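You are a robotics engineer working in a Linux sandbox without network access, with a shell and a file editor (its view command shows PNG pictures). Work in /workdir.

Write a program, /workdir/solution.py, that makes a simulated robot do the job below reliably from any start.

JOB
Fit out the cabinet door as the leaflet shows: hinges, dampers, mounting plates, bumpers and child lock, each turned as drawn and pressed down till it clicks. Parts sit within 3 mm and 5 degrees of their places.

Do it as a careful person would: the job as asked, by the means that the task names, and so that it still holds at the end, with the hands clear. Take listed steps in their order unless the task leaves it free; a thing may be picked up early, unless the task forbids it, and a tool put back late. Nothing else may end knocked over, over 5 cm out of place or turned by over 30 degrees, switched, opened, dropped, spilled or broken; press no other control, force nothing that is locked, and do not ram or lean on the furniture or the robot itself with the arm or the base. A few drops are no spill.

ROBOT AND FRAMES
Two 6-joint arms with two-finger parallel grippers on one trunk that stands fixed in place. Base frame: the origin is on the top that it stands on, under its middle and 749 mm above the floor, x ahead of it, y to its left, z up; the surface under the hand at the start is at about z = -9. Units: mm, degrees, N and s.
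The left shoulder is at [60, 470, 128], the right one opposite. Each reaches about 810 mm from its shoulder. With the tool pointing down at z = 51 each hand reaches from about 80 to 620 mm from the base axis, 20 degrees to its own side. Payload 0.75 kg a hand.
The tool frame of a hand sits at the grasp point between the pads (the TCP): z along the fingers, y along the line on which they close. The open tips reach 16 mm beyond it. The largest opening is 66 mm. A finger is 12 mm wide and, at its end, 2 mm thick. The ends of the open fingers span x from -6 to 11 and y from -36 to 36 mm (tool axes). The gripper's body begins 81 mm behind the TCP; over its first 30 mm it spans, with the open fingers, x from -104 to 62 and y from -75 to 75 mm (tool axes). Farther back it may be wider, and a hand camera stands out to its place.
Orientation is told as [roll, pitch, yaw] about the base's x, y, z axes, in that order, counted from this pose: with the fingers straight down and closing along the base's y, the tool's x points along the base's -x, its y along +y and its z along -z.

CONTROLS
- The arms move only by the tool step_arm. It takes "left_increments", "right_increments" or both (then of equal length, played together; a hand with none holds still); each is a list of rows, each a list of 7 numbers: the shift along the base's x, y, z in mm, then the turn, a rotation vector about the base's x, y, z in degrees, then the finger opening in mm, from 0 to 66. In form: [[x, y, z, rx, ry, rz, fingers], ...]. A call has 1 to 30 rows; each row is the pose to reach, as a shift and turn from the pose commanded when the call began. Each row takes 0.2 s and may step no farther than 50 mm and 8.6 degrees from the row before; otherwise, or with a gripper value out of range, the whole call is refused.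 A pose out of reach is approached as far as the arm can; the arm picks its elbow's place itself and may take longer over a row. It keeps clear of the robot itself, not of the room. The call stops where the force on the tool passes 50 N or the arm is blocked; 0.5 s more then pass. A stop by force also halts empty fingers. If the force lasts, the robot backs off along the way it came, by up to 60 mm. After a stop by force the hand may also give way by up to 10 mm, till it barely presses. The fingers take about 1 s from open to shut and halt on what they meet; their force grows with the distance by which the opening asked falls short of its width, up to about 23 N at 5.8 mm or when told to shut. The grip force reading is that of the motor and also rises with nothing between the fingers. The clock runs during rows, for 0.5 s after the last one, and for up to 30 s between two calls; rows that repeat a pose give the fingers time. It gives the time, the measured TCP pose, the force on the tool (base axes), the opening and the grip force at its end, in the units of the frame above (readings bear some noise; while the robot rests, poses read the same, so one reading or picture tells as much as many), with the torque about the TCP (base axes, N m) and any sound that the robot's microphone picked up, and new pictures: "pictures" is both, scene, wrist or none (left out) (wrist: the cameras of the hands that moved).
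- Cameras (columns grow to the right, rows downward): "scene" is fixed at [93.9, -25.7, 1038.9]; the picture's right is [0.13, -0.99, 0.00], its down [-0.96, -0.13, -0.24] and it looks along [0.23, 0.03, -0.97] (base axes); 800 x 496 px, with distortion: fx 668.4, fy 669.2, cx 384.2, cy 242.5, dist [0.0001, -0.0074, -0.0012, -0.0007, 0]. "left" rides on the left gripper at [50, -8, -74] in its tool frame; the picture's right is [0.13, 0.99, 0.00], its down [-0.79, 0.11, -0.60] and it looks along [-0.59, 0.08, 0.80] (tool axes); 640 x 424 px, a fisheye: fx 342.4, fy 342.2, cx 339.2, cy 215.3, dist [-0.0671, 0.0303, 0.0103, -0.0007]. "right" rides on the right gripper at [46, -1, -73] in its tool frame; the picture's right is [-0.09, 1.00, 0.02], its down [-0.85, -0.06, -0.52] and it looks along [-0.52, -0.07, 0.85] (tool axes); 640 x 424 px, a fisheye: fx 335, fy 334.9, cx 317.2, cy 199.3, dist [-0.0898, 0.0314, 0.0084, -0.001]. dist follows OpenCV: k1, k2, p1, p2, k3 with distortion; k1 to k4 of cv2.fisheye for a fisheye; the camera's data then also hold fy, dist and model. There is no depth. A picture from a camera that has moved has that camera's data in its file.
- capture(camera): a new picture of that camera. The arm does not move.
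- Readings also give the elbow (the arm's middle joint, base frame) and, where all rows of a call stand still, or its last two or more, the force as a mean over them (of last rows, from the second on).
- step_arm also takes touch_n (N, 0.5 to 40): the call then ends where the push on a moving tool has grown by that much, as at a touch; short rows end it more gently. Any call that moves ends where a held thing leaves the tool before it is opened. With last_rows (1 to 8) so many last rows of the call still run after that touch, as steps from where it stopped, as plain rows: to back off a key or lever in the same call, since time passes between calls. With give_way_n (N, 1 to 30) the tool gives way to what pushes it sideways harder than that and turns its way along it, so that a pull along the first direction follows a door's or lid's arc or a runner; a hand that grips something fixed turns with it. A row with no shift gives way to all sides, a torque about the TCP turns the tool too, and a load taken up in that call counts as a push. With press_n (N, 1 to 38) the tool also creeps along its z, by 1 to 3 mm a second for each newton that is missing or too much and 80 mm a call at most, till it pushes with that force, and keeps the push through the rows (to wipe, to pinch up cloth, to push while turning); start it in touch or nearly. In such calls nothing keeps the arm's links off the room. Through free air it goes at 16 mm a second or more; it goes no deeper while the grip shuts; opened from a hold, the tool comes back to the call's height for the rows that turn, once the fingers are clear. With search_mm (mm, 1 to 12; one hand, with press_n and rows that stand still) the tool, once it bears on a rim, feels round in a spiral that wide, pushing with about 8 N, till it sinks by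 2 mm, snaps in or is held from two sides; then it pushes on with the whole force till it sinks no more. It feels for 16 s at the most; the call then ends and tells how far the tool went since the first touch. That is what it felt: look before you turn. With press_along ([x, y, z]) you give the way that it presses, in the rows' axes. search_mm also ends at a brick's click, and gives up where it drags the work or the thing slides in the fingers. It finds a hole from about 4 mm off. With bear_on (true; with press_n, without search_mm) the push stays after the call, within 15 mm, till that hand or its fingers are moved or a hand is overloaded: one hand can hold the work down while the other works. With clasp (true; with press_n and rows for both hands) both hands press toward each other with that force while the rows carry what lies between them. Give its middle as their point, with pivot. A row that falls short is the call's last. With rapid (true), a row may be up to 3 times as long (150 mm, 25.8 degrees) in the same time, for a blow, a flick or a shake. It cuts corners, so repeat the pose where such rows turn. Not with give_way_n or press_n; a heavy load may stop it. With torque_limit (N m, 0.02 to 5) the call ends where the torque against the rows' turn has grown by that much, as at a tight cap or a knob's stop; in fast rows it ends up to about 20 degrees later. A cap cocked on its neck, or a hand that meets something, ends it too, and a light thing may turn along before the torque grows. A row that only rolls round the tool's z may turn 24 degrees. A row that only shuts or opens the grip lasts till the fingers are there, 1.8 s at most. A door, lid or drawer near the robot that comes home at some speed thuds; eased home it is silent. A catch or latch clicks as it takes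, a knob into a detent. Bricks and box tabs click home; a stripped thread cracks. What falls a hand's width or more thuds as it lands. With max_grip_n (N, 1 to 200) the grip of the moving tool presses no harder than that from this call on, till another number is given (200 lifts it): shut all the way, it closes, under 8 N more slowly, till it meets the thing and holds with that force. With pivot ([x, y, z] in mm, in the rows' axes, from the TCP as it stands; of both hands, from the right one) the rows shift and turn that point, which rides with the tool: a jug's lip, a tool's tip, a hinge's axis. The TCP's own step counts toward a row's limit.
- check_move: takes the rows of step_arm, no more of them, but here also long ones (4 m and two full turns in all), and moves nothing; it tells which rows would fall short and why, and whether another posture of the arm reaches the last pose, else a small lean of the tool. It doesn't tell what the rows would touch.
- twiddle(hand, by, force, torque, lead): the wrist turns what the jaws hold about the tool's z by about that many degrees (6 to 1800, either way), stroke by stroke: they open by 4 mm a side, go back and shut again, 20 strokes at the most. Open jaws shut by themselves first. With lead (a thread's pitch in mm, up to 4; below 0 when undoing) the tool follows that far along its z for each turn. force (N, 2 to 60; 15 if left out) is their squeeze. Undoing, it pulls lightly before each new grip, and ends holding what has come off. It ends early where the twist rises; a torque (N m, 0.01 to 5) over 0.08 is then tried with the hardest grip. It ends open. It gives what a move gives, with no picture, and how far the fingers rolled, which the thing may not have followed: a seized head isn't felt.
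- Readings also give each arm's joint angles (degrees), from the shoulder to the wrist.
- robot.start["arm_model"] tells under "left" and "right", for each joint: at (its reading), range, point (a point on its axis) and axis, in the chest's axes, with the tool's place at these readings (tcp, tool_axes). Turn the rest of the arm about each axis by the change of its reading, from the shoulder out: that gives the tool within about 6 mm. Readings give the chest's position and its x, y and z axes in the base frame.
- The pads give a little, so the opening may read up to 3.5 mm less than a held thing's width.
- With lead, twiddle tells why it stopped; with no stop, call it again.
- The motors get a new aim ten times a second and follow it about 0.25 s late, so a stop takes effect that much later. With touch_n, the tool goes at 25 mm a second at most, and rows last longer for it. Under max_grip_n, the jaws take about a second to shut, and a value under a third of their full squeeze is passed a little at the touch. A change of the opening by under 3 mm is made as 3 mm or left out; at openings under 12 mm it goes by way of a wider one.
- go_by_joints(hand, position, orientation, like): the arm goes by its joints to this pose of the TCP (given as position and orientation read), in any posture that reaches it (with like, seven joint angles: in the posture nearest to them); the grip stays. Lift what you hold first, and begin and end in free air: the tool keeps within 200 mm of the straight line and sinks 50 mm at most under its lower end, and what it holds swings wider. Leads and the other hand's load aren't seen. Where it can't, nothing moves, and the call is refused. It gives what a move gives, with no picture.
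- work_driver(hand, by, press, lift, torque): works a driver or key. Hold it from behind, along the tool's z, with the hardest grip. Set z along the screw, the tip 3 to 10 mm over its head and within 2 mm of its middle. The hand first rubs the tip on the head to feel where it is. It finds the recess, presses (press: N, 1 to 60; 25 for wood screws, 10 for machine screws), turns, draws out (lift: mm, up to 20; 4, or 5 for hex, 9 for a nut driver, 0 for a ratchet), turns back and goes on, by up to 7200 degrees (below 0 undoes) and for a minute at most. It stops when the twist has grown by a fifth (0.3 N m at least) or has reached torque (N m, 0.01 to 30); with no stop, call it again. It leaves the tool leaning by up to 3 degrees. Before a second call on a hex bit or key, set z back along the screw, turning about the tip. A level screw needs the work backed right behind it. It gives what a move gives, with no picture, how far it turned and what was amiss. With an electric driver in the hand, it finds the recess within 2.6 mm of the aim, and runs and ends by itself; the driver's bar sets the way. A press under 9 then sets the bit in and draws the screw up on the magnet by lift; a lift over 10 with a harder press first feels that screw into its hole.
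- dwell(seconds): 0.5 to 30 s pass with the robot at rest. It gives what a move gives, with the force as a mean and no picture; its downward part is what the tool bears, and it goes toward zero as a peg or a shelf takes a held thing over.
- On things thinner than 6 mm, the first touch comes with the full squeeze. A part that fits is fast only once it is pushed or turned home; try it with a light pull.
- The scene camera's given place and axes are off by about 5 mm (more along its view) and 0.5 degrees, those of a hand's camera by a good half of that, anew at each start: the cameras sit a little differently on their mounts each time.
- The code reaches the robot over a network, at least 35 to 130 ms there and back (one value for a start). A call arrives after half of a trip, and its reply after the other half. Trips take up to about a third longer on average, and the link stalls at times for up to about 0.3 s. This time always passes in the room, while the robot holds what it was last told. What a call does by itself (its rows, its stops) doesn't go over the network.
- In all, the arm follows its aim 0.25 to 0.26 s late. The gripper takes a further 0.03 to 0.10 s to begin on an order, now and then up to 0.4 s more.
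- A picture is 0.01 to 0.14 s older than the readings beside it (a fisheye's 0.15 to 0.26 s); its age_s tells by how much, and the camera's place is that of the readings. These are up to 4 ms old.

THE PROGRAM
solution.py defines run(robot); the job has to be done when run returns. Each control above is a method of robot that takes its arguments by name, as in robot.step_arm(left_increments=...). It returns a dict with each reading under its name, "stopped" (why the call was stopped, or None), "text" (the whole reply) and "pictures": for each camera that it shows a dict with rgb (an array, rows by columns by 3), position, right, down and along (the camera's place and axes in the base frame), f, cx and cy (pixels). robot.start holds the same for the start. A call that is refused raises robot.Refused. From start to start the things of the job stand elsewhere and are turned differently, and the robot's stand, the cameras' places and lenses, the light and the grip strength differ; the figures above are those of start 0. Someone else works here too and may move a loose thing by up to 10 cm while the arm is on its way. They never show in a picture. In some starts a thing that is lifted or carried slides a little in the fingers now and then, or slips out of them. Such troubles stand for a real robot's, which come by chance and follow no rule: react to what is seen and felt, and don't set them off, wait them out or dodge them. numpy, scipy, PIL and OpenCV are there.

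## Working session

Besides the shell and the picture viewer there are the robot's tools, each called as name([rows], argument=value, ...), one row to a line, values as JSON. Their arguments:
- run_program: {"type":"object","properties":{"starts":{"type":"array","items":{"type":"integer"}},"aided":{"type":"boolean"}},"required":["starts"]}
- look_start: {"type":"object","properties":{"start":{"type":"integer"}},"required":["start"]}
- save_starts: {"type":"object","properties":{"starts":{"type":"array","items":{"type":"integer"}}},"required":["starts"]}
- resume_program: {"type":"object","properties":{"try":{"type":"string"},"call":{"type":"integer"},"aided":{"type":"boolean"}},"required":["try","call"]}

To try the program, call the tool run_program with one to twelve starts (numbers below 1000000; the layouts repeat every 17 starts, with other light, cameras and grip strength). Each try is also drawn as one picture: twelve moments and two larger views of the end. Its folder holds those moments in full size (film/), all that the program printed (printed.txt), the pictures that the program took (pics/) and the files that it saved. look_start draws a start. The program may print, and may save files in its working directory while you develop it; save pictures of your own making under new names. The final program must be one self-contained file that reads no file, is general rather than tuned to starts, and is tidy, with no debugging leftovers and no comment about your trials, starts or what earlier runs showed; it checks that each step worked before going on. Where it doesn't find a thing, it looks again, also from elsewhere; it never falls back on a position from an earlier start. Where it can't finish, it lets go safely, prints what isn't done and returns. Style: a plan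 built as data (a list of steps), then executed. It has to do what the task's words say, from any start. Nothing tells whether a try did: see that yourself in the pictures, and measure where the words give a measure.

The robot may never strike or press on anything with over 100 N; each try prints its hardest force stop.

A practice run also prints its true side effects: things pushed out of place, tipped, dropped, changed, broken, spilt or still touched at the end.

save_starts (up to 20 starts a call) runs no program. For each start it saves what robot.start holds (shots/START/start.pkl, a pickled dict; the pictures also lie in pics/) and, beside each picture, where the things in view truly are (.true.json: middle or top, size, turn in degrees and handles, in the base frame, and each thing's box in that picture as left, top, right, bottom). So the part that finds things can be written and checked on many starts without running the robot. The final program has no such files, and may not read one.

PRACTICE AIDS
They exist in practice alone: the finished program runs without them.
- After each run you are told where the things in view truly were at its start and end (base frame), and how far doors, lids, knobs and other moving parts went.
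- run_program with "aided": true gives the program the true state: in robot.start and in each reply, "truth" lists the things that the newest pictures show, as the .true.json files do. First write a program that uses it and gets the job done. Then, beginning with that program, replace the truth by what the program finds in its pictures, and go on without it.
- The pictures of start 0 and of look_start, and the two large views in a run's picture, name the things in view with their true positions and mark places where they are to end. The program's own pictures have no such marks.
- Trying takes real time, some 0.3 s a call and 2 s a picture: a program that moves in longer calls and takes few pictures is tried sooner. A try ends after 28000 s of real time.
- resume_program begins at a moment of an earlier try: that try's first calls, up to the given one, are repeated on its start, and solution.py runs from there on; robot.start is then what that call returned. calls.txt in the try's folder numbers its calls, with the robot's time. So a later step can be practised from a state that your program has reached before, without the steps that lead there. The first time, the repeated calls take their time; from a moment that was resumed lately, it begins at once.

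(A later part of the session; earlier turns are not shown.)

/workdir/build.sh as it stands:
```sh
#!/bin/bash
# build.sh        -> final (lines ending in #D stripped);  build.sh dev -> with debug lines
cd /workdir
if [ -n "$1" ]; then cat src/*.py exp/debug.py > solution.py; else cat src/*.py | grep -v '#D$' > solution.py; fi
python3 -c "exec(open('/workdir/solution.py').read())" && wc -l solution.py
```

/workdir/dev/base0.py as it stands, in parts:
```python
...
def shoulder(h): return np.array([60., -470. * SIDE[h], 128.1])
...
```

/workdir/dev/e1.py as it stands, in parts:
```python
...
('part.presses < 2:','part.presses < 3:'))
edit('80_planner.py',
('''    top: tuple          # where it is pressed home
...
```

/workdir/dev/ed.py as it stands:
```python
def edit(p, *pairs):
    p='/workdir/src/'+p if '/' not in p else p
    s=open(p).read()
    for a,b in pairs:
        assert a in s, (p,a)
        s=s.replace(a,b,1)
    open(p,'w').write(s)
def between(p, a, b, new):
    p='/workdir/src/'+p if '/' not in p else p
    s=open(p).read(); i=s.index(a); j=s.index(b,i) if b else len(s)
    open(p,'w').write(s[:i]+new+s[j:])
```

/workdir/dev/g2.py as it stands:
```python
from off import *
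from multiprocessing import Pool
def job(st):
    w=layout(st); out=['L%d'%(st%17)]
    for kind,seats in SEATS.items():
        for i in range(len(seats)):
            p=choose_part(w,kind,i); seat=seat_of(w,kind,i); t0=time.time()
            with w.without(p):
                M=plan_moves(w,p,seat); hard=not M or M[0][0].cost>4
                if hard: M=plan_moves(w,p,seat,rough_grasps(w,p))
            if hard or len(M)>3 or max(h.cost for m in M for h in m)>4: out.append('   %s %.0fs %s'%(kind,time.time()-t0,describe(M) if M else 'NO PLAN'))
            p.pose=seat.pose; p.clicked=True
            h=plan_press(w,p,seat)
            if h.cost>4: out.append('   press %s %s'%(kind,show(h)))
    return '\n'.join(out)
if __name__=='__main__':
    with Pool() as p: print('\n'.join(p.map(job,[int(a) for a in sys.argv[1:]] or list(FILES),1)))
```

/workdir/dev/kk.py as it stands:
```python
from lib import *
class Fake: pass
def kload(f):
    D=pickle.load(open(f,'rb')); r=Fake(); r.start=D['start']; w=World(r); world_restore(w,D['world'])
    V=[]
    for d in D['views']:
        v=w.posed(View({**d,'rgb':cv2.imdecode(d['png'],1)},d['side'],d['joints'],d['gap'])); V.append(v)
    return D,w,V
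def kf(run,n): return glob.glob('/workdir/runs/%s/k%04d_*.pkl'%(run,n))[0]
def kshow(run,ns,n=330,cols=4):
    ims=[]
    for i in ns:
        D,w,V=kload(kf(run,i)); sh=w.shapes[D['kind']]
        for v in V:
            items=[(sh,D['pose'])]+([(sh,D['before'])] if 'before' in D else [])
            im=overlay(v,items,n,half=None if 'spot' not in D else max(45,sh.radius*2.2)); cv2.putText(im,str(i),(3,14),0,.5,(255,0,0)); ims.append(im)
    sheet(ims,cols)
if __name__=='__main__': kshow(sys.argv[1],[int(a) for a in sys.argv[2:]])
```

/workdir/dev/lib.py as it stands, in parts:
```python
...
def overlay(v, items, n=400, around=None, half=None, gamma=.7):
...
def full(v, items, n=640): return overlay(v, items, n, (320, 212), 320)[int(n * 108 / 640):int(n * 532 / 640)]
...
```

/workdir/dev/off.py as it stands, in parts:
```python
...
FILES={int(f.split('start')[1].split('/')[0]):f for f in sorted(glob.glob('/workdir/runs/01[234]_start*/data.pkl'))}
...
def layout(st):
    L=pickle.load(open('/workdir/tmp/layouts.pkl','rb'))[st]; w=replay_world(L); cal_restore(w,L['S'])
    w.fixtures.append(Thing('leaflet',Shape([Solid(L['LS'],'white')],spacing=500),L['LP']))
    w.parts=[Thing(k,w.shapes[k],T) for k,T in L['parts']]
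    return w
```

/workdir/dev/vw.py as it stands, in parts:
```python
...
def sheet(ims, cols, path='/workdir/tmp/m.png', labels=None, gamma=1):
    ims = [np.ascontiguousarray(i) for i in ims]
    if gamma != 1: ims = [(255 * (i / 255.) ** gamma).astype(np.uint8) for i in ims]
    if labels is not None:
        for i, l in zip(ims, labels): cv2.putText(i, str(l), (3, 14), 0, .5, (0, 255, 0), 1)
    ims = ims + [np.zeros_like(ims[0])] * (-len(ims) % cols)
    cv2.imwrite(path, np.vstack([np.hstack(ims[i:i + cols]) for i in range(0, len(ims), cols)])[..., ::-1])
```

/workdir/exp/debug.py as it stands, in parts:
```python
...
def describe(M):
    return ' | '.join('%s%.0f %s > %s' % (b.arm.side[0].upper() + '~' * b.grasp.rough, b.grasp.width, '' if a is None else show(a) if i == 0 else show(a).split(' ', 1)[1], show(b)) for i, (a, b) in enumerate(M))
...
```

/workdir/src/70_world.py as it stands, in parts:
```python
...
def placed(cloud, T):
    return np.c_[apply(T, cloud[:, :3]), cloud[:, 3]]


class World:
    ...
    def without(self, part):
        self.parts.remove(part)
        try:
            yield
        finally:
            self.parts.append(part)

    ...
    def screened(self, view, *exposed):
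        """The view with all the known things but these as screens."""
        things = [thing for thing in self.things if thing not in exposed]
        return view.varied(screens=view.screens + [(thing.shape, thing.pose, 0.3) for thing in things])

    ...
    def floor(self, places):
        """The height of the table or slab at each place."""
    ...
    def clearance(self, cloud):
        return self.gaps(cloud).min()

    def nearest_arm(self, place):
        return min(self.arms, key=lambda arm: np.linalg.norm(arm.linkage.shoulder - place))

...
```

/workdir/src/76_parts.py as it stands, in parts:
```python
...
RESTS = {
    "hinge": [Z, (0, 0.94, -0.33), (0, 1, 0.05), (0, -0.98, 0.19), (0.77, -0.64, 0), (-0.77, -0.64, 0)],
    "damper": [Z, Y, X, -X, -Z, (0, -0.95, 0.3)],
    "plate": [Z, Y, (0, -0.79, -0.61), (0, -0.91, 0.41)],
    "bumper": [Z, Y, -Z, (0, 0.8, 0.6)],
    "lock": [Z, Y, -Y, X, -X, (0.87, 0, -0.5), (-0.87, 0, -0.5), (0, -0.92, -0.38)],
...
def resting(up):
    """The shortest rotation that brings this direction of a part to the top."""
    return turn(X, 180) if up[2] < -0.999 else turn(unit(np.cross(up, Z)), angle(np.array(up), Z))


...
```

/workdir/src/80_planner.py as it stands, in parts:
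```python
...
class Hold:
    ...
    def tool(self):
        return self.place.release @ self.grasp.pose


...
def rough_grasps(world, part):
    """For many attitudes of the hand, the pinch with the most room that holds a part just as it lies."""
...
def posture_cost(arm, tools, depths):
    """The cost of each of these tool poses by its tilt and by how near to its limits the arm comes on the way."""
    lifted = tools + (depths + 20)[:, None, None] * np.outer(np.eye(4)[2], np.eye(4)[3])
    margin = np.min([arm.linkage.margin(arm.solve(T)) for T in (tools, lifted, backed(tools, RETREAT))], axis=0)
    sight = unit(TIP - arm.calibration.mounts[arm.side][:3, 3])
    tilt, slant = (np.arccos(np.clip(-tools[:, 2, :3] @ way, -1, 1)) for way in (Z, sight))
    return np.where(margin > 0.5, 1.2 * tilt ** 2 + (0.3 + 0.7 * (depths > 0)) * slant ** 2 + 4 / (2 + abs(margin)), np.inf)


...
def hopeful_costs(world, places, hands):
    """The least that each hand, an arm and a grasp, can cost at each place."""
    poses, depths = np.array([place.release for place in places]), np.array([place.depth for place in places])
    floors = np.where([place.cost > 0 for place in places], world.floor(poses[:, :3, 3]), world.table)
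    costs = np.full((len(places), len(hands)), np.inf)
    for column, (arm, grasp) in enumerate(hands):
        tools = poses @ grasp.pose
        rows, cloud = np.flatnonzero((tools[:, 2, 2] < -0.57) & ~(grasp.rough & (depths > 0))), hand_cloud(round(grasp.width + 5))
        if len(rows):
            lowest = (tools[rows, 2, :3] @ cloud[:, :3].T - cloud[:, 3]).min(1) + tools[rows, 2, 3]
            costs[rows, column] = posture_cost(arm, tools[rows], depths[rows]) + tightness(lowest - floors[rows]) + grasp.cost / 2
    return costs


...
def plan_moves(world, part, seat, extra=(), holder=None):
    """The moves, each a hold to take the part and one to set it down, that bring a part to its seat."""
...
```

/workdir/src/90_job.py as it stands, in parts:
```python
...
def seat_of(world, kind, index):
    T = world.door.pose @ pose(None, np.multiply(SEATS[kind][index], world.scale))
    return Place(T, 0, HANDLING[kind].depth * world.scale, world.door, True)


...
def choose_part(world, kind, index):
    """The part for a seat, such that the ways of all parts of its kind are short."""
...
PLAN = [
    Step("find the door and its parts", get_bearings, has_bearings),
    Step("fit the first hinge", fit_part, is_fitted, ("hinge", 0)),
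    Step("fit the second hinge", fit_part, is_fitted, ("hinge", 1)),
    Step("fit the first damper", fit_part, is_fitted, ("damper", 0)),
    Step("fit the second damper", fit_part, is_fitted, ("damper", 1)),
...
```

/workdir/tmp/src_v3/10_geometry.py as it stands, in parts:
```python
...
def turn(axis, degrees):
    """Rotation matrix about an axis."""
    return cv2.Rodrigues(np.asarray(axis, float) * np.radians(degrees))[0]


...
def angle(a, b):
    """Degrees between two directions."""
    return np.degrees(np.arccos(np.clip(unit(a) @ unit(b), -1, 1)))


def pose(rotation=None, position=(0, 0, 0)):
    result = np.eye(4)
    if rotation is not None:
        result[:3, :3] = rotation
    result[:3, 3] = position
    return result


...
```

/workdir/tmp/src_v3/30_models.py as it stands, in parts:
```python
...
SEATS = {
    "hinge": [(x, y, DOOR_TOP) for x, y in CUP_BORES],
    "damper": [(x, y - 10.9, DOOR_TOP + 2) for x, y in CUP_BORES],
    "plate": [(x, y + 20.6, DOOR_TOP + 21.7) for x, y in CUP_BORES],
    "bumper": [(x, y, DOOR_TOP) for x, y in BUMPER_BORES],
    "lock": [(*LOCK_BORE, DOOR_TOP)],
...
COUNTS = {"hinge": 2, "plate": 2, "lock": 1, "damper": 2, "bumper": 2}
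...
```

```bash
cd /workdir/dev && export OMP_NUM_THREADS=1 OPENBLAS_NUM_THREADS=1 && python3 - <<'E'
from ed import *
edit('80_planner.py',('tools[:, 2, 2] < -0.57','tools[:, 2, 2] < -0.45'))
E
cat > g3.py <<'E'
from off import *
from multiprocessing import Pool
def job(a):
    seed,kind,up=a; rng=np.random.default_rng(seed); st=rng.choice(list(FILES)); w=layout(st); sh=w.shapes[kind]
    for k,seats in SEATS.items():
        if k==kind: break
        for i in range(len(seats)):
            p=choose_part(w,k,i); p.pose=seat_of(w,k,i).pose; p.clicked=True
    i=rng.integers(COUNTS[kind]); p=choose_part(w,kind,i); seat=seat_of(w,kind,i); t0=time.time()
    with w.without(p):
        while True:
            xy=rng.uniform((170,-430),(480,430)); R=turn(Z,rng.uniform(0,360))@resting(up)
            T=pose(R,np.r_[xy,w.floor(xy)-(sh.corners@R[2]).min()])
            if -.5<w.clearance(placed(sh.cloud,T))<.5 and np.linalg.norm(w.nearest_arm(T[:3,3]).linkage.shoulder[:2]-xy)<600: break
        p.pose=T; M=plan_moves(w,p,seat); hard=not M or M[0][0].cost>4
        if hard: M=plan_moves(w,p,seat,rough_grasps(w,p))
    worst=max([h.cost for m in M for h in m]+[0]); tilt=max([angle(h.tool[:3,2],-Z) for m in M for h in m]+[0])
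    return 'L%d %s %s %.0fs n%d c%.1f t%.0f '%(st%17,kind,np.round(up,1),time.time()-t0,len(M),worst,tilt)+('NO PLAN %s seed %d'%(xy.round(),seed) if not M else describe(M) if worst>5 or len(M)>4 else '')
if __name__=='__main__':
    J=[(k,u) for k in RESTS for u in RESTS[k]]*2
    with Pool() as p: R=p.map(job,[(int(sys.argv[1])+i,*j) for i,j in enumerate(J)],1)
    n=len(R)//2
    for a,b in zip(R[:n],R[n:]): print(a,'  ||',b.split(']',1)[1])
E
time python3 g3.py 0 | sed 's/  */ /g' | cut -c1-260; python3 g2.py 116 104
```

```text
L14 hinge [0. 0. 1.] 1s n1 c1.3 t40 || 1s n1 c1.4 t30 
L8 hinge [ 0. 0.9 -0.3] 2s n2 c2.2 t59 || 1s n3 c1.6 t60 
L14 hinge [0. 1. 0.] 1s n1 c2.1 t47 || 1s n2 c1.1 t50 
L13 hinge [ 0. -1. 0.2] 1s n2 c1.6 t60 || 2s n1 c1.9 t60 
L12 hinge [ 0.8 -0.6 0. ] 2s n2 c3.9 t60 || 1s n1 c4.0 t60 
L11 hinge [-0.8 -0.6 0. ] 1s n2 c1.7 t53 || 6s n1 c4.6 t61 
L6 damper [0. 0. 1.] 2s n1 c0.4 t20 || 2s n2 c0.3 t10 
L16 damper [0. 1. 0.] 2s n2 c2.0 t50 || 3s n3 c2.0 t50 
L12 damper [1. 0. 0.] 10s n3 c2.6 t50 || 2s n2 c2.7 t50 
L6 damper [-1. -0. -0.] 2s n2 c2.6 t50 || 2s n2 c2.6 t50 
L13 damper [-0. -0. -1.] 3s n3 c1.6 t50 || 3s n3 c1.6 t50 
L1 damper [ 0. -1. 0.3] 2s n2 c0.8 t40 || 2s n2 c1.2 t42 
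L10 plate [0. 0. 1.] 1s n2 c0.3 t10 || 1s n1 c1.8 t50 
L15 plate [0. 1. 0.] 6s n3 c4.0 t61 || 5s n2 c3.5 t61 
L1 plate [ 0. -0.8 -0.6] 1s n2 c1.0 t44 || 1s n2 c1.0 t40 
L15 plate [ 0. -0.9 0.4] 1s n1 c1.0 t40 || 1s n2 c1.1 t36 
L9 bumper [0. 0. 1.] 2s n1 c0.2 t10 || 1s n1 c0.3 t10 
L12 bumper [0. 1. 0.] 2s n1 c2.1 t50 || 2s n1 c2.0 t50 
L15 bumper [-0. -0. -1.] 5s n2 c2.3 t50 || 2s n2 c2.7 t50 
L10 bumper [0. 0.8 0.6] 3s n1 c1.2 t30 || 2s n1 c0.8 t30 
L15 lock [0. 0. 1.] 1s n1 c0.3 t10 || 1s n1 c0.2 t10 
L4 lock [0. 1. 0.] 1s n2 c1.7 t50 || 1s n1 c1.9 t50 
L13 lock [-0. -1. -0.] 1s n1 c1.8 t50 || 1s n1 c1.5 t50 
L7 lock [1. 0. 0.] 1s n1 c2.4 t50 || 1s n1 c1.7 t50 
L5 lock [-1. -0. -0.] 1s n1 c1.9 t50 || 1s n2 c1.6 t50 
L8 lock [ 0.9 0. -0.5] 1s n2 c1.6 t50 || 1s n2 c1.6 t50 
L14 lock [-0.9 0. -0.5] 1s n2 c1.6 t50 || 1s n2 c1.7 t50 
L7 lock [ 0. -0.9 -0.4] 7s n3 c2.1 t50 || 1s n2 c1.6 t50 
L14
L2
real	1m2.550s
user	2m1.309s
sys	0m1.367s
```

```bash
cd /workdir/dev && python3 - <<'E'
from ed import *
edit('80_planner.py',('''    return np.where(margin > 0.5, 1.2 * tilt ** 2 + (0.3 + 0.7 * (depths > 0)) * slant ** 2 + 4 / (2 + abs(margin)), np.inf)
''','''    costs = 1.2 * tilt ** 2 + np.where(depths > 0, 1, 0.3) * (slant ** 2 + 2 * tilt ** 12) + 4 / (2 + abs(margin))
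    return np.where(margin > 0.5, costs, np.inf)
'''))
E
cd .. && ./build.sh dev && ls tmp/USE_CACHE
```

```text
2334 solution.pyls: cannot access 'tmp/USE_CACHE': No such file or directory
```

run_program(starts=[133,151,152,154,138,139,148,147], aided=true)

```text
start 133: the program ran to its end; ended at 2516 s after 1743 calls; force stops 0; side effects: none; picture: runs/021_start133/film.png
truly, at the start (base frame, mm): bored cabinet door middle [292.0, 43.0, 9.0], turned -10.0 degrees; cup hinge middle [440.0, 283.0, 22.0], turned -148.0 degrees; cup hinge middle [405.0, -324.0, 18.0], turned 120.0 degrees; hinge damper middle [400.0, 291.0, 28.0], turned 0.0 degrees; hinge damper middle [249.0, -94.0, 8.0], turned -163.0 degrees; mounting plate middle [300.0, 331.0, 49.0], turned 155.0 degrees; mounting plate middle [309.0, -275.0, 49.0], turned 92.0 degrees; door bumper middle [243.0, 360.0, 6.0], turned -170.0 degrees; door bumper middle [158.0, -274.0, 6.0], turned -160.0 degrees; child lock middle [141.0, -316.0, 12.0], turned -100.0 degrees; first hinge board middle [355.0, 314.0, 17.0], turned -21.0 degrees; second hinge board middle [281.0, -240.0, 17.0], turned -83.0 degrees
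truly, at the end (base frame, mm): bored cabinet door middle [292.0, 43.0, 9.0], turned -10.0 degrees; cup hinge middle [219.0, 152.0, 48.0], turned -11.0 degrees; cup hinge middle [397.0, 120.0, 48.0], turned -9.0 degrees; hinge damper middle [395.0, 110.0, 28.0], turned -10.0 degrees; hinge damper middle [217.0, 141.0, 28.0], turned -11.0 degrees; mounting plate middle [223.0, 177.0, 68.0], turned -9.0 degrees; mounting plate middle [401.0, 145.0, 68.0], turned -11.0 degrees; door bumper middle [144.0, -31.0, 20.0], turned 39.0 degrees; door bumper middle [405.0, -77.0, 20.0], turned -28.0 degrees; child lock middle [277.0, -41.0, 35.0], turned -10.0 degrees; first hinge board middle [355.0, 314.0, 17.0], turned -21.0 degrees; second hinge board middle [281.0, -240.0, 17.0], turned -83.0 degrees
fit the first mounting plate: the plate is not where it was
fit the second bumper: the bumper has been moved
fit the second bumper: the bumper is not where it was
The door is fitted out.

start 151: the program ran to its end; ended at 2113 s after 1457 calls; force stops 0; side effects: none; picture: runs/021_start151/film.png
truly, at the start (base frame, mm): bored cabinet door middle [341.0, 24.0, 3.0], turned -85.0 degrees; cup hinge middle [375.0, 290.0, 46.0], turned -87.0 degrees; cup hinge middle [473.0, -173.0, 16.0], turned -136.0 degrees; hinge damper middle [403.0, 403.0, 3.0], turned -107.0 degrees; hinge damper middle [264.0, -363.0, 3.0], turned -125.0 degrees; mounting plate middle [296.0, 351.0, 45.0], turned 80.0 degrees; mounting plate middle [346.0, -300.0, 45.0], turned 108.0 degrees; door bumper middle [444.0, 216.0, -1.0], turned -148.0 degrees; door bumper middle [407.0, -222.0, 13.0], turned -2.0 degrees; child lock middle [272.0, -286.0, 33.0],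 turned -85.0 degrees; second hinge board middle [349.0, -237.0, 11.0], turned -85.0 degrees; first hinge board middle [303.0, 287.0, 11.0], turned -87.0 degrees; door leaflet middle [616.0, 30.0, 120.0], turned -85.0 degrees
truly, at the end (base frame, mm): bored cabinet door middle [341.0, 24.0, 3.0], turned -85.0 degrees; cup hinge middle [433.0, 129.0, 43.0], turned -85.0 degrees; cup hinge middle [449.0, -63.0, 43.0], turned -86.0 degrees; hinge damper middle [421.0, 128.0, 22.0], turned -85.0 degrees; hinge damper middle [438.0, -64.0, 22.0], turned -86.0 degrees; mounting plate middle [459.0, 131.0, 65.0], turned -84.0 degrees; mounting plate middle [476.0, -61.0, 65.0], turned -85.0 degrees; door bumper middle [224.0, 156.0, 14.0], turned -27.0 degrees; door bumper middle [249.0, -125.0, 14.0], turned -50.0 degrees; child lock middle [250.0, 16.0, 30.0], turned -85.0 degrees; first hinge board middle [303.0, 287.0, 11.0], turned -87.0 degrees; second hinge board middle [349.0, -237.0, 11.0], turned -85.0 degrees
The door is fitted out.

start 152: the program ran to its end; ended at 2830 s after 1893 calls; force stops 0; side effects: none; picture: runs/021_start152/film.png
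truly, at the start (base frame, mm): bored cabinet door middle [328.0, 83.0, 10.0], turned -180.0 degrees; cup hinge middle [369.0, 341.0, 51.0], turned -79.0 degrees; cup hinge middle [417.0, -115.0, 20.0], turned 19.0 degrees; hinge damper middle [276.0, 436.0, 10.0], turned -176.0 degrees; hinge damper middle [363.0, -321.0, 10.0], turned -17.0 degrees; mounting plate middle [315.0, 379.0, 49.0], turned 97.0 degrees; mounting plate middle [309.0, -241.0, 49.0], turned 114.0 degrees; door bumper middle [301.0, 228.0, 7.0], turned -93.0 degrees; door bumper middle [296.0, -320.0, 8.0], turned -155.0 degrees; child lock middle [220.0, -268.0, 38.0], turned -82.0 degrees; second hinge board middle [288.0, -219.0, 18.0], turned -82.0 degrees; first hinge board middle [304.0, 332.0, 18.0], turned -82.0 degrees; door leaflet middle [582.0, -51.0, 123.0], turned -92.0 degrees
truly, at the end (base frame, mm): bored cabinet door middle [327.0, 78.0, 10.0], turned -178.0 degrees; cup hinge middle [419.0, -12.0, 48.0], turned -178.0 degrees; cup hinge middle [240.0, -18.0, 48.0], turned -179.0 degrees; hinge damper middle [240.0, -7.0, 28.0], turned -179.0 degrees; hinge damper middle [418.0, -2.0, 28.0], turned -179.0 degrees; mounting plate middle [419.0, -37.0, 68.0], turned -179.0 degrees; mounting plate middle [241.0, -43.0, 68.0], turned -179.0 degrees; door bumper middle [455.0, 179.0, 21.0], turned 80.0 degrees; door bumper middle [193.0, 171.0, 21.0], turned -145.0 degrees; child lock middle [324.0, 162.0, 36.0], turned -178.0 degrees; first hinge board middle [304.0, 332.0, 18.0], turned -82.0 degrees; second hinge board middle [287.0, -219.0, 18.0], turned -82.0 degrees
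The door is fitted out.

start 154: the program ran to its end; ended at 2242 s after 1459 calls; force stops 0; side effects: none; picture: runs/021_start154/film.png
truly, at the start (base frame, mm): bored cabinet door middle [333.0, 44.0, 3.0], turned 173.0 degrees; cup hinge middle [366.0, 329.0, 42.0], turned -98.0 degrees; cup hinge middle [374.0, -216.0, 42.0], turned -103.0 degrees; hinge damper middle [421.0, 306.0, 3.0], turned -108.0 degrees; hinge damper middle [318.0, -155.0, 21.0], turned -130.0 degrees; mounting plate middle [321.0, 375.0, 41.0], turned 80.0 degrees; mounting plate middle [304.0, -220.0, 41.0], turned 84.0 degrees; door bumper middle [275.0, 436.0, 2.0], turned 69.0 degrees; door bumper middle [406.0, -110.0, 0.0], turned -176.0 degrees; child lock middle [169.0, -236.0, 6.0], turned 59.0 degrees; second hinge board middle [313.0, -202.0, 10.0], turned -103.0 degrees; first hinge board middle [303.0, 338.0, 10.0], turned -98.0 degrees; door leaflet middle [605.0, 39.0, 123.0], turned -93.0 degrees
truly, at the end (base frame, mm): bored cabinet door middle [333.0, 42.0, 3.0], turned 172.0 degrees; cup hinge middle [236.0, -35.0, 39.0], turned 172.0 degrees; cup hinge middle [405.0, -58.0, 39.0], turned 172.0 degrees; hinge damper middle [238.0, -25.0, 20.0], turned 172.0 degrees; hinge damper middle [406.0, -48.0, 20.0], turned 173.0 degrees; mounting plate middle [233.0, -58.0, 59.0], turned 173.0 degrees; mounting plate middle [401.0, -81.0, 59.0], turned 172.0 degrees; door bumper middle [222.0, 150.0, 14.0], turned 34.0 degrees; door bumper middle [469.0, 116.0, 14.0], turned 141.0 degrees; child lock middle [344.0, 121.0, 27.0], turned 172.0 degrees; first hinge board middle [303.0, 338.0, 10.0], turned -98.0 degrees; second hinge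 board middle [312.0, -203.0, 10.0], turned -103.0 degrees
fit the first mounting plate: the plate is not where it was
The door is fitted out.

start 138: the program ran to its end; ended at 1640 s after 1175 calls; force stops 0; side effects: none; picture: runs/021_start138/film.png
truly, at the start (base frame, mm): bored cabinet door middle [273.0, -39.0, 1.0], turned 86.0 degrees; cup hinge middle [378.0, 245.0, 43.0], turned -102.0 degrees; cup hinge middle [356.0, -301.0, 43.0], turned -91.0 degrees; hinge damper middle [255.0, 146.0, 1.0], turned 90.0 degrees; hinge damper middle [418.0, -268.0, 1.0], turned 102.0 degrees; mounting plate middle [315.0, 315.0, 41.0], turned -107.0 degrees; mounting plate middle [300.0, -338.0, 41.0], turned 91.0 degrees; door bumper middle [227.0, 225.0, 15.0], turned 117.0 degrees; door bumper middle [213.0, -247.0, 15.0], turned 149.0 degrees; child lock middle [211.0, -338.0, 30.0], turned -91.0 degrees; first hinge board middle [312.0, 259.0, 9.0], turned -102.0 degrees; second hinge board middle [288.0, -299.0, 9.0], turned -91.0 degrees; door leaflet middle [557.0, -181.0, 115.0], turned -96.0 degrees
truly, at the end (base frame, mm): bored cabinet door middle [271.0, -39.0, 1.0], turned 86.0 degrees; cup hinge middle [182.0, 59.0, 40.0], turned 86.0 degrees; cup hinge middle [170.0, -123.0, 40.0], turned 86.0 degrees; hinge damper middle [193.0, 58.0, 20.0], turned 85.0 degrees; hinge damper middle [181.0, -124.0, 20.0], turned 86.0 degrees; mounting plate middle [157.0, 60.0, 61.0], turned 87.0 degrees; mounting plate middle [144.0, -122.0, 61.0], turned 86.0 degrees; door bumper middle [379.0, 88.0, 12.0], turned -33.0 degrees; door bumper middle [362.0, -179.0, 12.0], turned 11.0 degrees; child lock middle [357.0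, -44.0, 27.0], turned 86.0 degrees; second hinge board middle [288.0, -300.0, 9.0], turned -91.0 degrees; first hinge board middle [311.0, 259.0, 9.0], turned -102.0 degrees; door leaflet middle [557.0, -181.0, 115.0], turned -96.0 degrees
The door is fitted out.

start 139: the program ran to its end; ended at 3621 s after 1741 calls; force stops 0; side effects: none; picture: runs/021_start139/film.png
truly, at the start (base frame, mm): bored cabinet door middle [313.0, 44.0, 4.0], turned -3.0 degrees; cup hinge middle [387.0, 293.0, 46.0], turned -103.0 degrees; cup hinge middle [357.0, -220.0, 46.0], turned -82.0 degrees; hinge damper middle [245.0, 213.0, 6.0], turned -180.0 degrees; hinge damper middle [225.0, -345.0, 6.0], turned -161.0 degrees; mounting plate middle [348.0, 340.0, 44.0], turned 51.0 degrees; mounting plate middle [307.0, -258.0, 44.0], turned 108.0 degrees; door bumper middle [236.0, 276.0, 18.0], turned -75.0 degrees; door bumper middle [216.0, -136.0, 1.0], turned -166.0 degrees; child lock middle [180.0, -372.0, 7.0], turned 165.0 degrees; second hinge board middle [290.0, -228.0, 12.0], turned -84.0 degrees; door leaflet middle [599.0, 5.0, 122.0], turned -94.0 degrees; first hinge board middle [322.0, 308.0, 12.0], turned -103.0 degrees
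truly, at the end (base frame, mm): bored cabinet door middle [313.0, 44.0, 4.0], turned -3.0 degrees; cup hinge middle [387.0, 293.0, 46.0], turned -103.0 degrees; cup hinge middle [357.0, -220.0, 46.0], turned -82.0 degrees; hinge damper middle [245.0, 213.0, 6.0], turned -180.0 degrees; hinge damper middle [225.0, -345.0, 6.0], turned -161.0 degrees; mounting plate middle [348.0, 340.0, 44.0], turned 51.0 degrees; mounting plate middle [307.0, -258.0, 44.0], turned 108.0 degrees; door bumper middle [236.0, 276.0, 18.0], turned -75.0 degrees; door bumper middle [216.0, -136.0, 1.0], turned -166.0 degrees; child lock middle [180.0, -372.0, 7.0], turned 165.0 degrees; first hinge board middle [322.0, 308.0, 12.0], turned -103.0 degrees
fit the first hinge: the hinge is not where it was
fit the first hinge: no hinge is to be seen
fit the first hinge: no hinge is to be seen
fit the first hinge: no hinge is to be seen
ABORT

start 148: the program ran to its end; ended at 1750 s after 1181 calls; force stops 0; side effects: none; picture: runs/021_start148/film.png
truly, at the start (base frame, mm): bored cabinet door middle [403.0, 64.0, 5.0], turned -82.0 degrees; cup hinge middle [361.0, 346.0, 46.0], turned -88.0 degrees; cup hinge middle [434.0, -216.0, 46.0], turned -83.0 degrees; hinge damper middle [288.0, 293.0, 24.0], turned 111.0 degrees; hinge damper middle [530.0, -218.0, 3.0], turned 16.0 degrees; mounting plate middle [277.0, 369.0, 45.0], turned 94.0 degrees; mounting plate middle [375.0, -270.0, 45.0], turned 91.0 degrees; door bumper middle [430.0, 346.0, 1.0], turned 71.0 degrees; door bumper middle [332.0, -126.0, 1.0], turned 41.0 degrees; child lock middle [295.0, -269.0, 34.0], turned -85.0 degrees; second hinge board middle [367.0, -222.0, 12.0],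 turned -85.0 degrees; door leaflet middle [640.0, 24.0, 121.0], turned -84.0 degrees; first hinge board middle [293.0, 344.0, 12.0], turned -88.0 degrees
truly, at the end (base frame, mm): bored cabinet door middle [403.0, 65.0, 5.0], turned -82.0 degrees; cup hinge middle [485.0, 167.0, 43.0], turned -81.0 degrees; cup hinge middle [510.0, -13.0, 43.0], turned -83.0 degrees; hinge damper middle [474.0, 166.0, 23.0], turned -83.0 degrees; hinge damper middle [499.0, -14.0, 23.0], turned -81.0 degrees; mounting plate middle [510.0, 171.0, 64.0], turned -83.0 degrees; mounting plate middle [535.0, -10.0, 64.0], turned -83.0 degrees; door bumper middle [287.0, 183.0, 16.0], turned 53.0 degrees; door bumper middle [323.0, -81.0, 16.0], turned -61.0 degrees; child lock middle [318.0, 53.0, 31.0], turned -83.0 degrees; first hinge board middle [293.0, 344.0, 12.0], turned -88.0 degrees; second hinge board middle [367.0, -222.0, 12.0], turned -85.0 degrees
fit the second hinge: the hinge does not click
fit the second damper: the damper has slid in the fingers
fit the second bumper: the bumper has slid in the fingers
fit the second bumper: the bumper has slid in the fingers
The door is fitted out.

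start 147: the program ran to its end; ended at 1824 s after 1254 calls; force stops 0; side effects: none; picture: runs/021_start147/film.png
truly, at the start (base frame, mm): bored cabinet door middle [292.0, 25.0, 2.0], turned -92.0 degrees; cup hinge middle [379.0, 305.0, 44.0], turned -97.0 degrees; cup hinge middle [349.0, -267.0, 44.0], turned -107.0 degrees; hinge damper middle [309.0, 445.0, 2.0], turned 18.0 degrees; hinge damper middle [161.0, -212.0, 2.0], turned -109.0 degrees; mounting plate middle [326.0, 337.0, 42.0], turned 93.0 degrees; mounting plate middle [279.0, -258.0, 42.0], turned 85.0 degrees; door bumper middle [229.0, 272.0, 16.0], turned 110.0 degrees; door bumper middle [229.0, -338.0, -2.0], turned -55.0 degrees; child lock middle [198.0, -264.0, 31.0], turned -107.0 degrees; second hinge board middle [283.0, -247.0, 10.0], turned -107.0 degrees; first hinge board middle [311.0, 313.0, 10.0], turned -97.0 degrees
truly, at the end (base frame, mm): bored cabinet door middle [292.0, 25.0, 2.0], turned -92.0 degrees; cup hinge middle [392.0, 113.0, 41.0], turned -92.0 degrees; cup hinge middle [385.0, -71.0, 41.0], turned -92.0 degrees; hinge damper middle [381.0, 113.0, 20.0], turned -93.0 degrees; hinge damper middle [374.0, -71.0, 20.0], turned -92.0 degrees; mounting plate middle [417.0, 112.0, 62.0], turned -93.0 degrees; mounting plate middle [410.0, -72.0, 62.0], turned -93.0 degrees; door bumper middle [197.0, 163.0, 13.0], turned 173.0 degrees; door bumper middle [187.0, -107.0, 13.0], turned -42.0 degrees; child lock middle [205.0, 28.0, 28.0], turned -92.0 degrees; first hinge board middle [311.0, 313.0, 10.0], turned -97.0 degrees; second hinge board middle [283.0, -247.0, 10.0], turned -107.0 degrees
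The door is fitted out.
```

```bash
cd /workdir && ./lg 021_start139 1,34 130; for r in 133 154 148; do echo $r; ./lg 021_start$r | grep -B3 -A1 TROUBLE | cut -c1-200; done
```

```text
 0 0 ===== find the door and its parts 
 88 57 verify 0.82 0.89 0.84 0.81 0.78 0.85 0.86 0.83 
 88 57 verify 0.90 0.91 0.90 0.89 0.91 0.90 0.87 0.79 
 195 146 bearings scale 1.011 [315 41 1.] 3 61 
 245 159 examine [240 276 20.] bumper 4 1 0.73/26/27 up [0 0 1.] 
 274 174 examine [288 -260 20.] bumper 4 2 0.39/3/3 up [-0.1 1 0 ] 
 297 188 examine [220 -140 -5.] bumper 4 2 0.00/0/0 up [0 0 1.] 
 330 204 examine [504 584 -5.] bumper 4 2 0.00/0/0 up [0 0 1.] 
 357 218 examine [380 -590 -5.] bumper 4 2 0.00/0/0 up [0 0 1.] 
 374 230 examine [422 -590 -5.] bumper 4 2 0.00/0/0 up [0 0 1.] 
 391 242 examine [308 -582 -5.] bumper 4 2 0.00/0/0 up [0 0 1.] 
 423 259 examine [448 378 -5.] bumper 4 2 0.00/0/0 up [0 0 1.] 
 423 259 lacking ['bumper'] 
 423 259 ===== fit the first hinge 
 550 352 examine [218 -138 -5.] bumper 4 2 0.00/0/0 up [0 0 1.] 
 570 364 examine [286 -258 20.] bumper 4 2 0.34/0/3 up [0.1 0.6 0.8] 
 592 377 examine [236 -332 -5.] bumper 4 2 0.00/0/0 up [0 0 1.] 
 613 390 examine [340 -580 -5.] bumper 4 2 0.00/0/0 up [0 0 1.] 
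 632 402 examine [638 -550 -5.] bumper 4 2 0.00/0/0 up [0 0 1.] 
 652 415 examine [320 -590 -5.] bumper 4 2 0.00/0/0 up [0 0 1.] 
 672 429 examine [408 -586 -5.] bumper 4 2 0.00/0/0 up [0 0 1.] 
 693 441 examine [176 -140 -5.] bumper 4 2 0.00/0/0 up [0 0 1.] 
 693 441 lacking ['bumper'] 
 714 453 examine [358 -218 41.] hinge 4 2 0.35/-1/7 up [0 0 1.] off [3.1 -2 1.8 0.4 1.9 -0.2] 
 714 453 TROUBLE the hinge is not where it was 
 887 553 examine [344 -204 20.] hinge 4 4 0.35/-1/14 up [0 0 1.] 
 918 565 examine [354 -246 20.] hinge 4 4 0.00/0/0 up [0 0 1.] 
 952 578 examine [356 -226 20.] hinge 4 4 0.00/0/0 up [0 0 1.] 
 984 591 examine [372 -224 20.] hinge 4 4 0.00/0/0 up [0 0 1.] 
1027 606 examine [242 290 20.] hinge 4 4 0.00/0/0 up [0 0 1.] 
1066 619 examine [582 -578 -5.] hinge 4 4 0.00/0/0 up [0 0 1.] 
1098 631 examine [280 -183 20.] bumper 4 4 0.46/4/7 up [0 0.3 1 ] 
1131 645 examine [174 -328 -5.] hinge 4 2 0.00/0/0 up [0 0 1.] 
1131 645 lacking ['hinge'] 
133
1078 711 tap [0 0.] [-0.5 -0.2 -4.2] [-0.2 0 -0.1] [0.9 -0.6 2 ] 
1084 716 down [1.2 -0.1 0.9] [1.7 -0.7 4.1] clicks 0 {2:30.5 2:21.2 2:11.6 2:2.7 2:0.9}
1105 732 examine [221 178 68.] plate 4 2 0.00/0/0 up [0 0 1.] off [-0.6 6.2 26.2 -0.1 0.2 9.2] 
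1105 732 TROUBLE the plate is not where it was 
1243 826 examine [316 340 29.] plate 4 2 0.00/0/0 up [0 0 1.] 
--
1943 1314 examine [429 -141 6.] bumper 4 1 0.67/34/40 up [0 1 -0.] off [-4.6 0 0.2 2.6 0.8 -2.7] 
1943 1314 plan R14 (424,-140)up+0+1+0 t42v o7 c2.4 > SEAT t50^ o7 c2.4 
1954 1321 pick 0.17/-5 [-0.6 -0.6 0 0 0 -0.5] 
1954 1321 TROUBLE the bumper has been moved 
1974 1333 examine [425 -141 6.] bumper 4 2 0.00/0/0 up [0 0 1.] off [0 0 0.5 -92.6 -2.5 1.3] 
1974 1333 TROUBLE the bumper is not where it was 
2110 1433 examine [420 -162 5.] bumper 4 1 0.66/33/38 up [0 1 -0.] 
154
1046 666 tap [0 0.] [0 -1.3 -6.5] [0.2 -0.2 -0.2] [-1 -2.1 1.8] 
1051 669 down [-1 -4.2 0.3] [1 1.3 2.1] clicks 0 {2:22.7 2:11.1 2:0.3}
1071 684 examine [396 -83 58.] plate 4 2 0.33/-2/3 up [-0.5 0.1 -0.9] off [15 6.3 10.6 168.3 -4.7 -41.3] 
1071 684 TROUBLE the plate is not where it was 
1220 778 examine [370 -112 -0.] bumper 4 1 0.55/19/26 up [0 1 -0.] 
148
 510 327 down [0.1 0.5 1.1] [-0.7 0.3 7.5] clicks 0 {2:1.1}
 534 343 examine [504 -15 45.] hinge 4 1 0.63/129/157 up [0 0 1.] off [-0.2 -0.4 -0.2 0.1 -0.2 0.6] 
 568 370 press right tilt 20 [-1.6 -1.5 1 ] [-5.3 -3 31.2] clicks 0 {2:1.6 6:1.9 10:2.6 14:1.2 18:1.7 22:1.4(-0.1,-1.0) 26:1.1(0.0,-0.4) 30:1.2(-1.2,-0.4) 34:1.2(-1.3,-0.
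 578 373 TROUBLE the hinge does not click {<heard: snap>}
 596 385 examine [504 -14 45.] hinge 4 1 0.62/109/140 up [0 0 1.] off [0.1 -0.3 -0.9 0.2 0 -1 ] 
--
 856 559 tap [0 0.] [-0.1 0.6 -0.4] [0.3 0 0.3] [-3.4 -5.3 5.4] 
 863 566 tap [0 -0.5] [1 0.2 -1.2] [0.6 -0.1 0.4] [0.5 -0.8 4.9] 
 868 571 load 0.54/15 [0.7 0 0.5 0.4 7.5 0.2] gap 23.2 {6:6.2 10:6.0 still 0.43/6}
 868 571 TROUBLE the damper has slid in the fingers 
 869 573 load 0.55/15 gap 23.2 {still 0.55/15}
--
1439 958 at [-0.6 -0.3 -0.3 0.2 0 0 ] [-1.5 1.8 3 ] 
1441 959 shut [0.3 -0.9 -0.1 0.2 0.1 0 ] [0.3 0.7 2.5] gap 7.6/10.7 
1444 962 load 0.38/1 [2.3 -1.4 -1.4 -3.4 2.9 -13.1] gap 7.6 {still 0.12/-7}
1444 962 TROUBLE the bumper has slid in the fingers 
1445 964 load 0.68/7 [0 1.4 -0.1 3.1 2.2 -11.1] gap 7.6 {still 0.34/0}
1445 964 TROUBLE the bumper has slid in the fingers 
1446 966 load hidden 22 22 
```

```bash
cd /workdir/dev && export OMP_NUM_THREADS=1 OPENBLAS_NUM_THREADS=1 && python3 - <<'E'
from kk import *
ims=[]
for run,n in (('021_start139',453),('021_start139',188),('021_start133',732),('021_start154',684)):
    D,w,V=kload(kf(run,n)); sh=w.shapes[D['kind']]
    T=D['hints'][0] if D['hints'] else D['pose']
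    for v in V: ims.append(overlay(w.screened(v),[(sh,T)],280,half=max(50,sh.radius*2.2)))
    print(run,n,[(v.side,round(float(v.grain),1),int(v.rgb.mean())) for v in V],[(t['centre'],t['yaw'],t['tilt']) for t in D['truth'] if D['kind'] in t['name'] and np.linalg.norm(np.array(t['centre'])-D['spot'])<40])
sheet(ims,4)
E
```

```text
021_start139 453 [('right', 1.2, 105), ('right', 1.2, 106), ('right', 1.2, 116), ('right', 1.2, 107)] [([357.0, -220.0, 46.0], -82.0, 1)]
021_start139 188 [('right', 1.1, 103), ('right', 1.1, 89), ('right', 1.1, 91), ('right', 1.1, 95)] [([216.0, -136.0, 1.0], -166.0, 92)]
021_start133 732 [('left', 1.5, 106), ('left', 1.6, 109), ('left', 1.6, 108), ('left', 1.5, 106)] []
021_start154 684 [('right', 1.2, 96), ('right', 1.2, 107), ('right', 1.2, 106), ('right', 1.2, 107)] []
```

View /workdir/tmp/m.png

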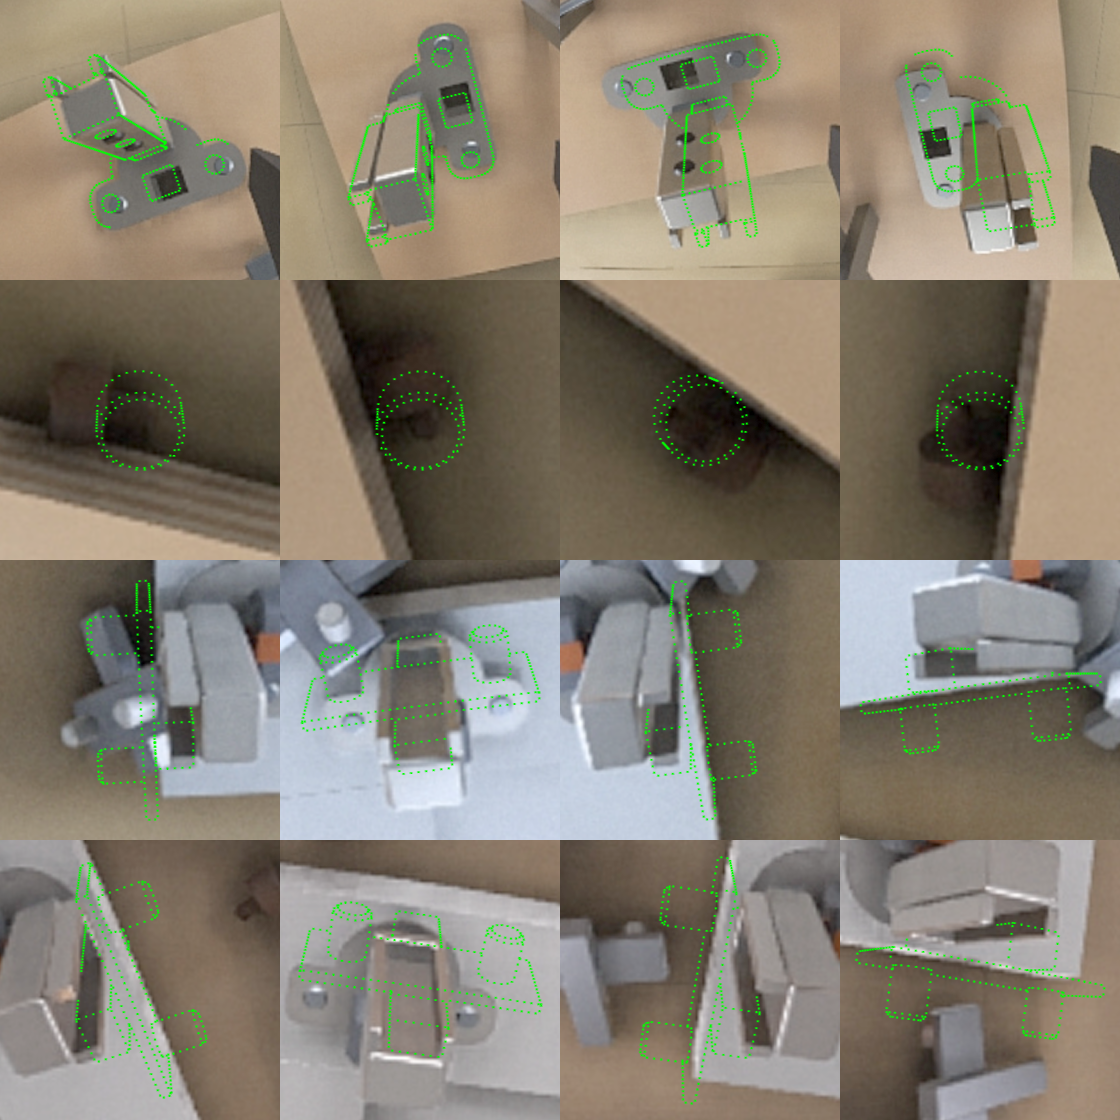

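```bash
cd /workdir; ./lg 021_start133 | awk '$1>1010 && $1<1086' | cut -c1-150;  ./lg 021_start154 | awk '$1>975 && $1<1052' | cut -c1-150; cd dev && export OMP_NUM_THREADS=1 OPENBLAS_NUM_THREADS=1 && python3 - <<'E'
from kk import *
D,w,V=kload(kf('021_start139',146)); c=w.calibration
for k in c.blocks: print(k,c[k])
print([(t['name'],t['centre'],t['yaw'],t['foot_top_z']) for t in D['truth'] if 'board' in t['name']])
ims=[full(w.screened(v,*w.slabs.values()),[(t.shape,t.pose) for t in w.slabs.values()],420) for v in V[:12:2]]
sheet(ims,3)
E
```

```text
1016 658 examine [295 333 50.] plate 4 1 0.54/60/91 up [0 0 1.] off [-0.4 0.8 -0.8 1.4 0.2 0.2] 
1016 658 plan L7 (297,338)up+0+0+1 t9^ o7 c0.2 > SEAT t9^ o7 c0.3 
1027 665 pick 0.61/20 [0 0 0 -0.1 0.2 -0.4] 
1034 672 at [-0.3 0.2 -0.1 0 -0.1 -0.1] [0.9 -1 2.8] 
1036 673 shut [-0.3 0.2 0.3 0 0 -0.1] [-0.9 -1 1.8] gap 7.0/7.5 
1039 676 load 0.69/19 [0.2 0.2 0 1.3 0.1 0.1] gap 7.0 {still 0.61/15}
1039 676 release L8 > SEAT t10^ o7 c0.3 
1048 680 load 0.62/17 [-1.6 0.3 -0.8 1.6 3.7 0.6] gap 7.0 
1051 684 load 0.61/17 gap 7.0 
1057 689 gauge [1.8 -2.3 5 ] sight -0.99 [-0.3 -0.2 10.4] 
1065 697 tap [0 0.] [-1 -3.1 -0.7] [-0.5 -0.5 -0.2] [-0.4 -0.7 10.7] 
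1071 704 tap [0 0.] [1.6 -2 -0.8] [-0.3 -0.3 0 ] [-0.8 -3.3 9.8] 
1078 711 tap [0 0.] [-0.5 -0.2 -4.2] [-0.2 0 -0.1] [0.9 -0.6 2 ] 
1084 716 down [1.2 -0.1 0.9] [1.7 -0.7 4.1] clicks 0 {2:30.5 2:21.2 2:11.6 2:2.7 2:0.9}
 996 626 examine [299 -218 41.] plate 4 1 0.56/70/99 up [0 0 1.] off [0 -0.5 0.1 -0.4 0.5 0.6] 
 996 626 plan R7 (305,-219)up+0+0+1 t10^ o7 c0.2 > SEAT t10^ o7 c0.3 
1008 633 pick 0.67/28 [-0.2 0.1 0 0.1 -0.2 0.1] 
1016 640 at [0.7 -0.2 -0.1 0 0 0.3] [1.4 0.2 2.9] 
1017 641 shut [0.6 -0.4 0.2 0.1 -0.1 0.3] [0.6 1.5 3.3] gap 6.3/7.0 
1021 644 load 0.75/24 [-0.1 0.1 -0.1 0.3 0.5 -0.6] gap 6.3 {still 0.70/21}
1021 644 release R7 > SEAT t10^ o7 c0.3 
1027 647 load 0.70/21 gap 6.3 
1030 650 load 0.67/20 gap 6.3 
1038 658 gauge [0 1.1 0.1] sight -0.98 [2.4 3.6 11.3] 
1046 666 tap [0 0.] [0 -1.3 -6.5] [0.2 -0.2 -0.2] [-1 -2.1 1.8] 
1051 669 down [-1 -4.2 0.3] [1 1.3 2.1] clicks 0 {2:22.7 2:11.1 2:0.3}
left joints [-0.18  0.05  0.02  1.26 -0.89  1.8 ]
left stand [ 0.5  -0.55 -3.2  -0.   -0.  ]
left mount [-0.   -0.    0.28  0.   -0.   -0.  ]
right joints [ 0.87 -0.28  0.48 -3.34  0.07  2.72]
right stand [-0.49  0.61  3.3  -0.    0.  ]
right mount [ 1.45  1.49 -2.88  0.01  0.    0.  ]
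table [-10.74]
scale [1.01]
door 8 [314.68  40.97  -3.52]
left board 9 [ 324.7   305.23 -103.45]
right board 10 [ 290.39 -231.26  -84.01]
[('first hinge board', [322.0, 308.0, 12.0], -103.0, [-6.0, 30.0]), ('second hinge board', [290.0, -228.0, 12.0], -84.0, [-6.0, 30.0])]
```

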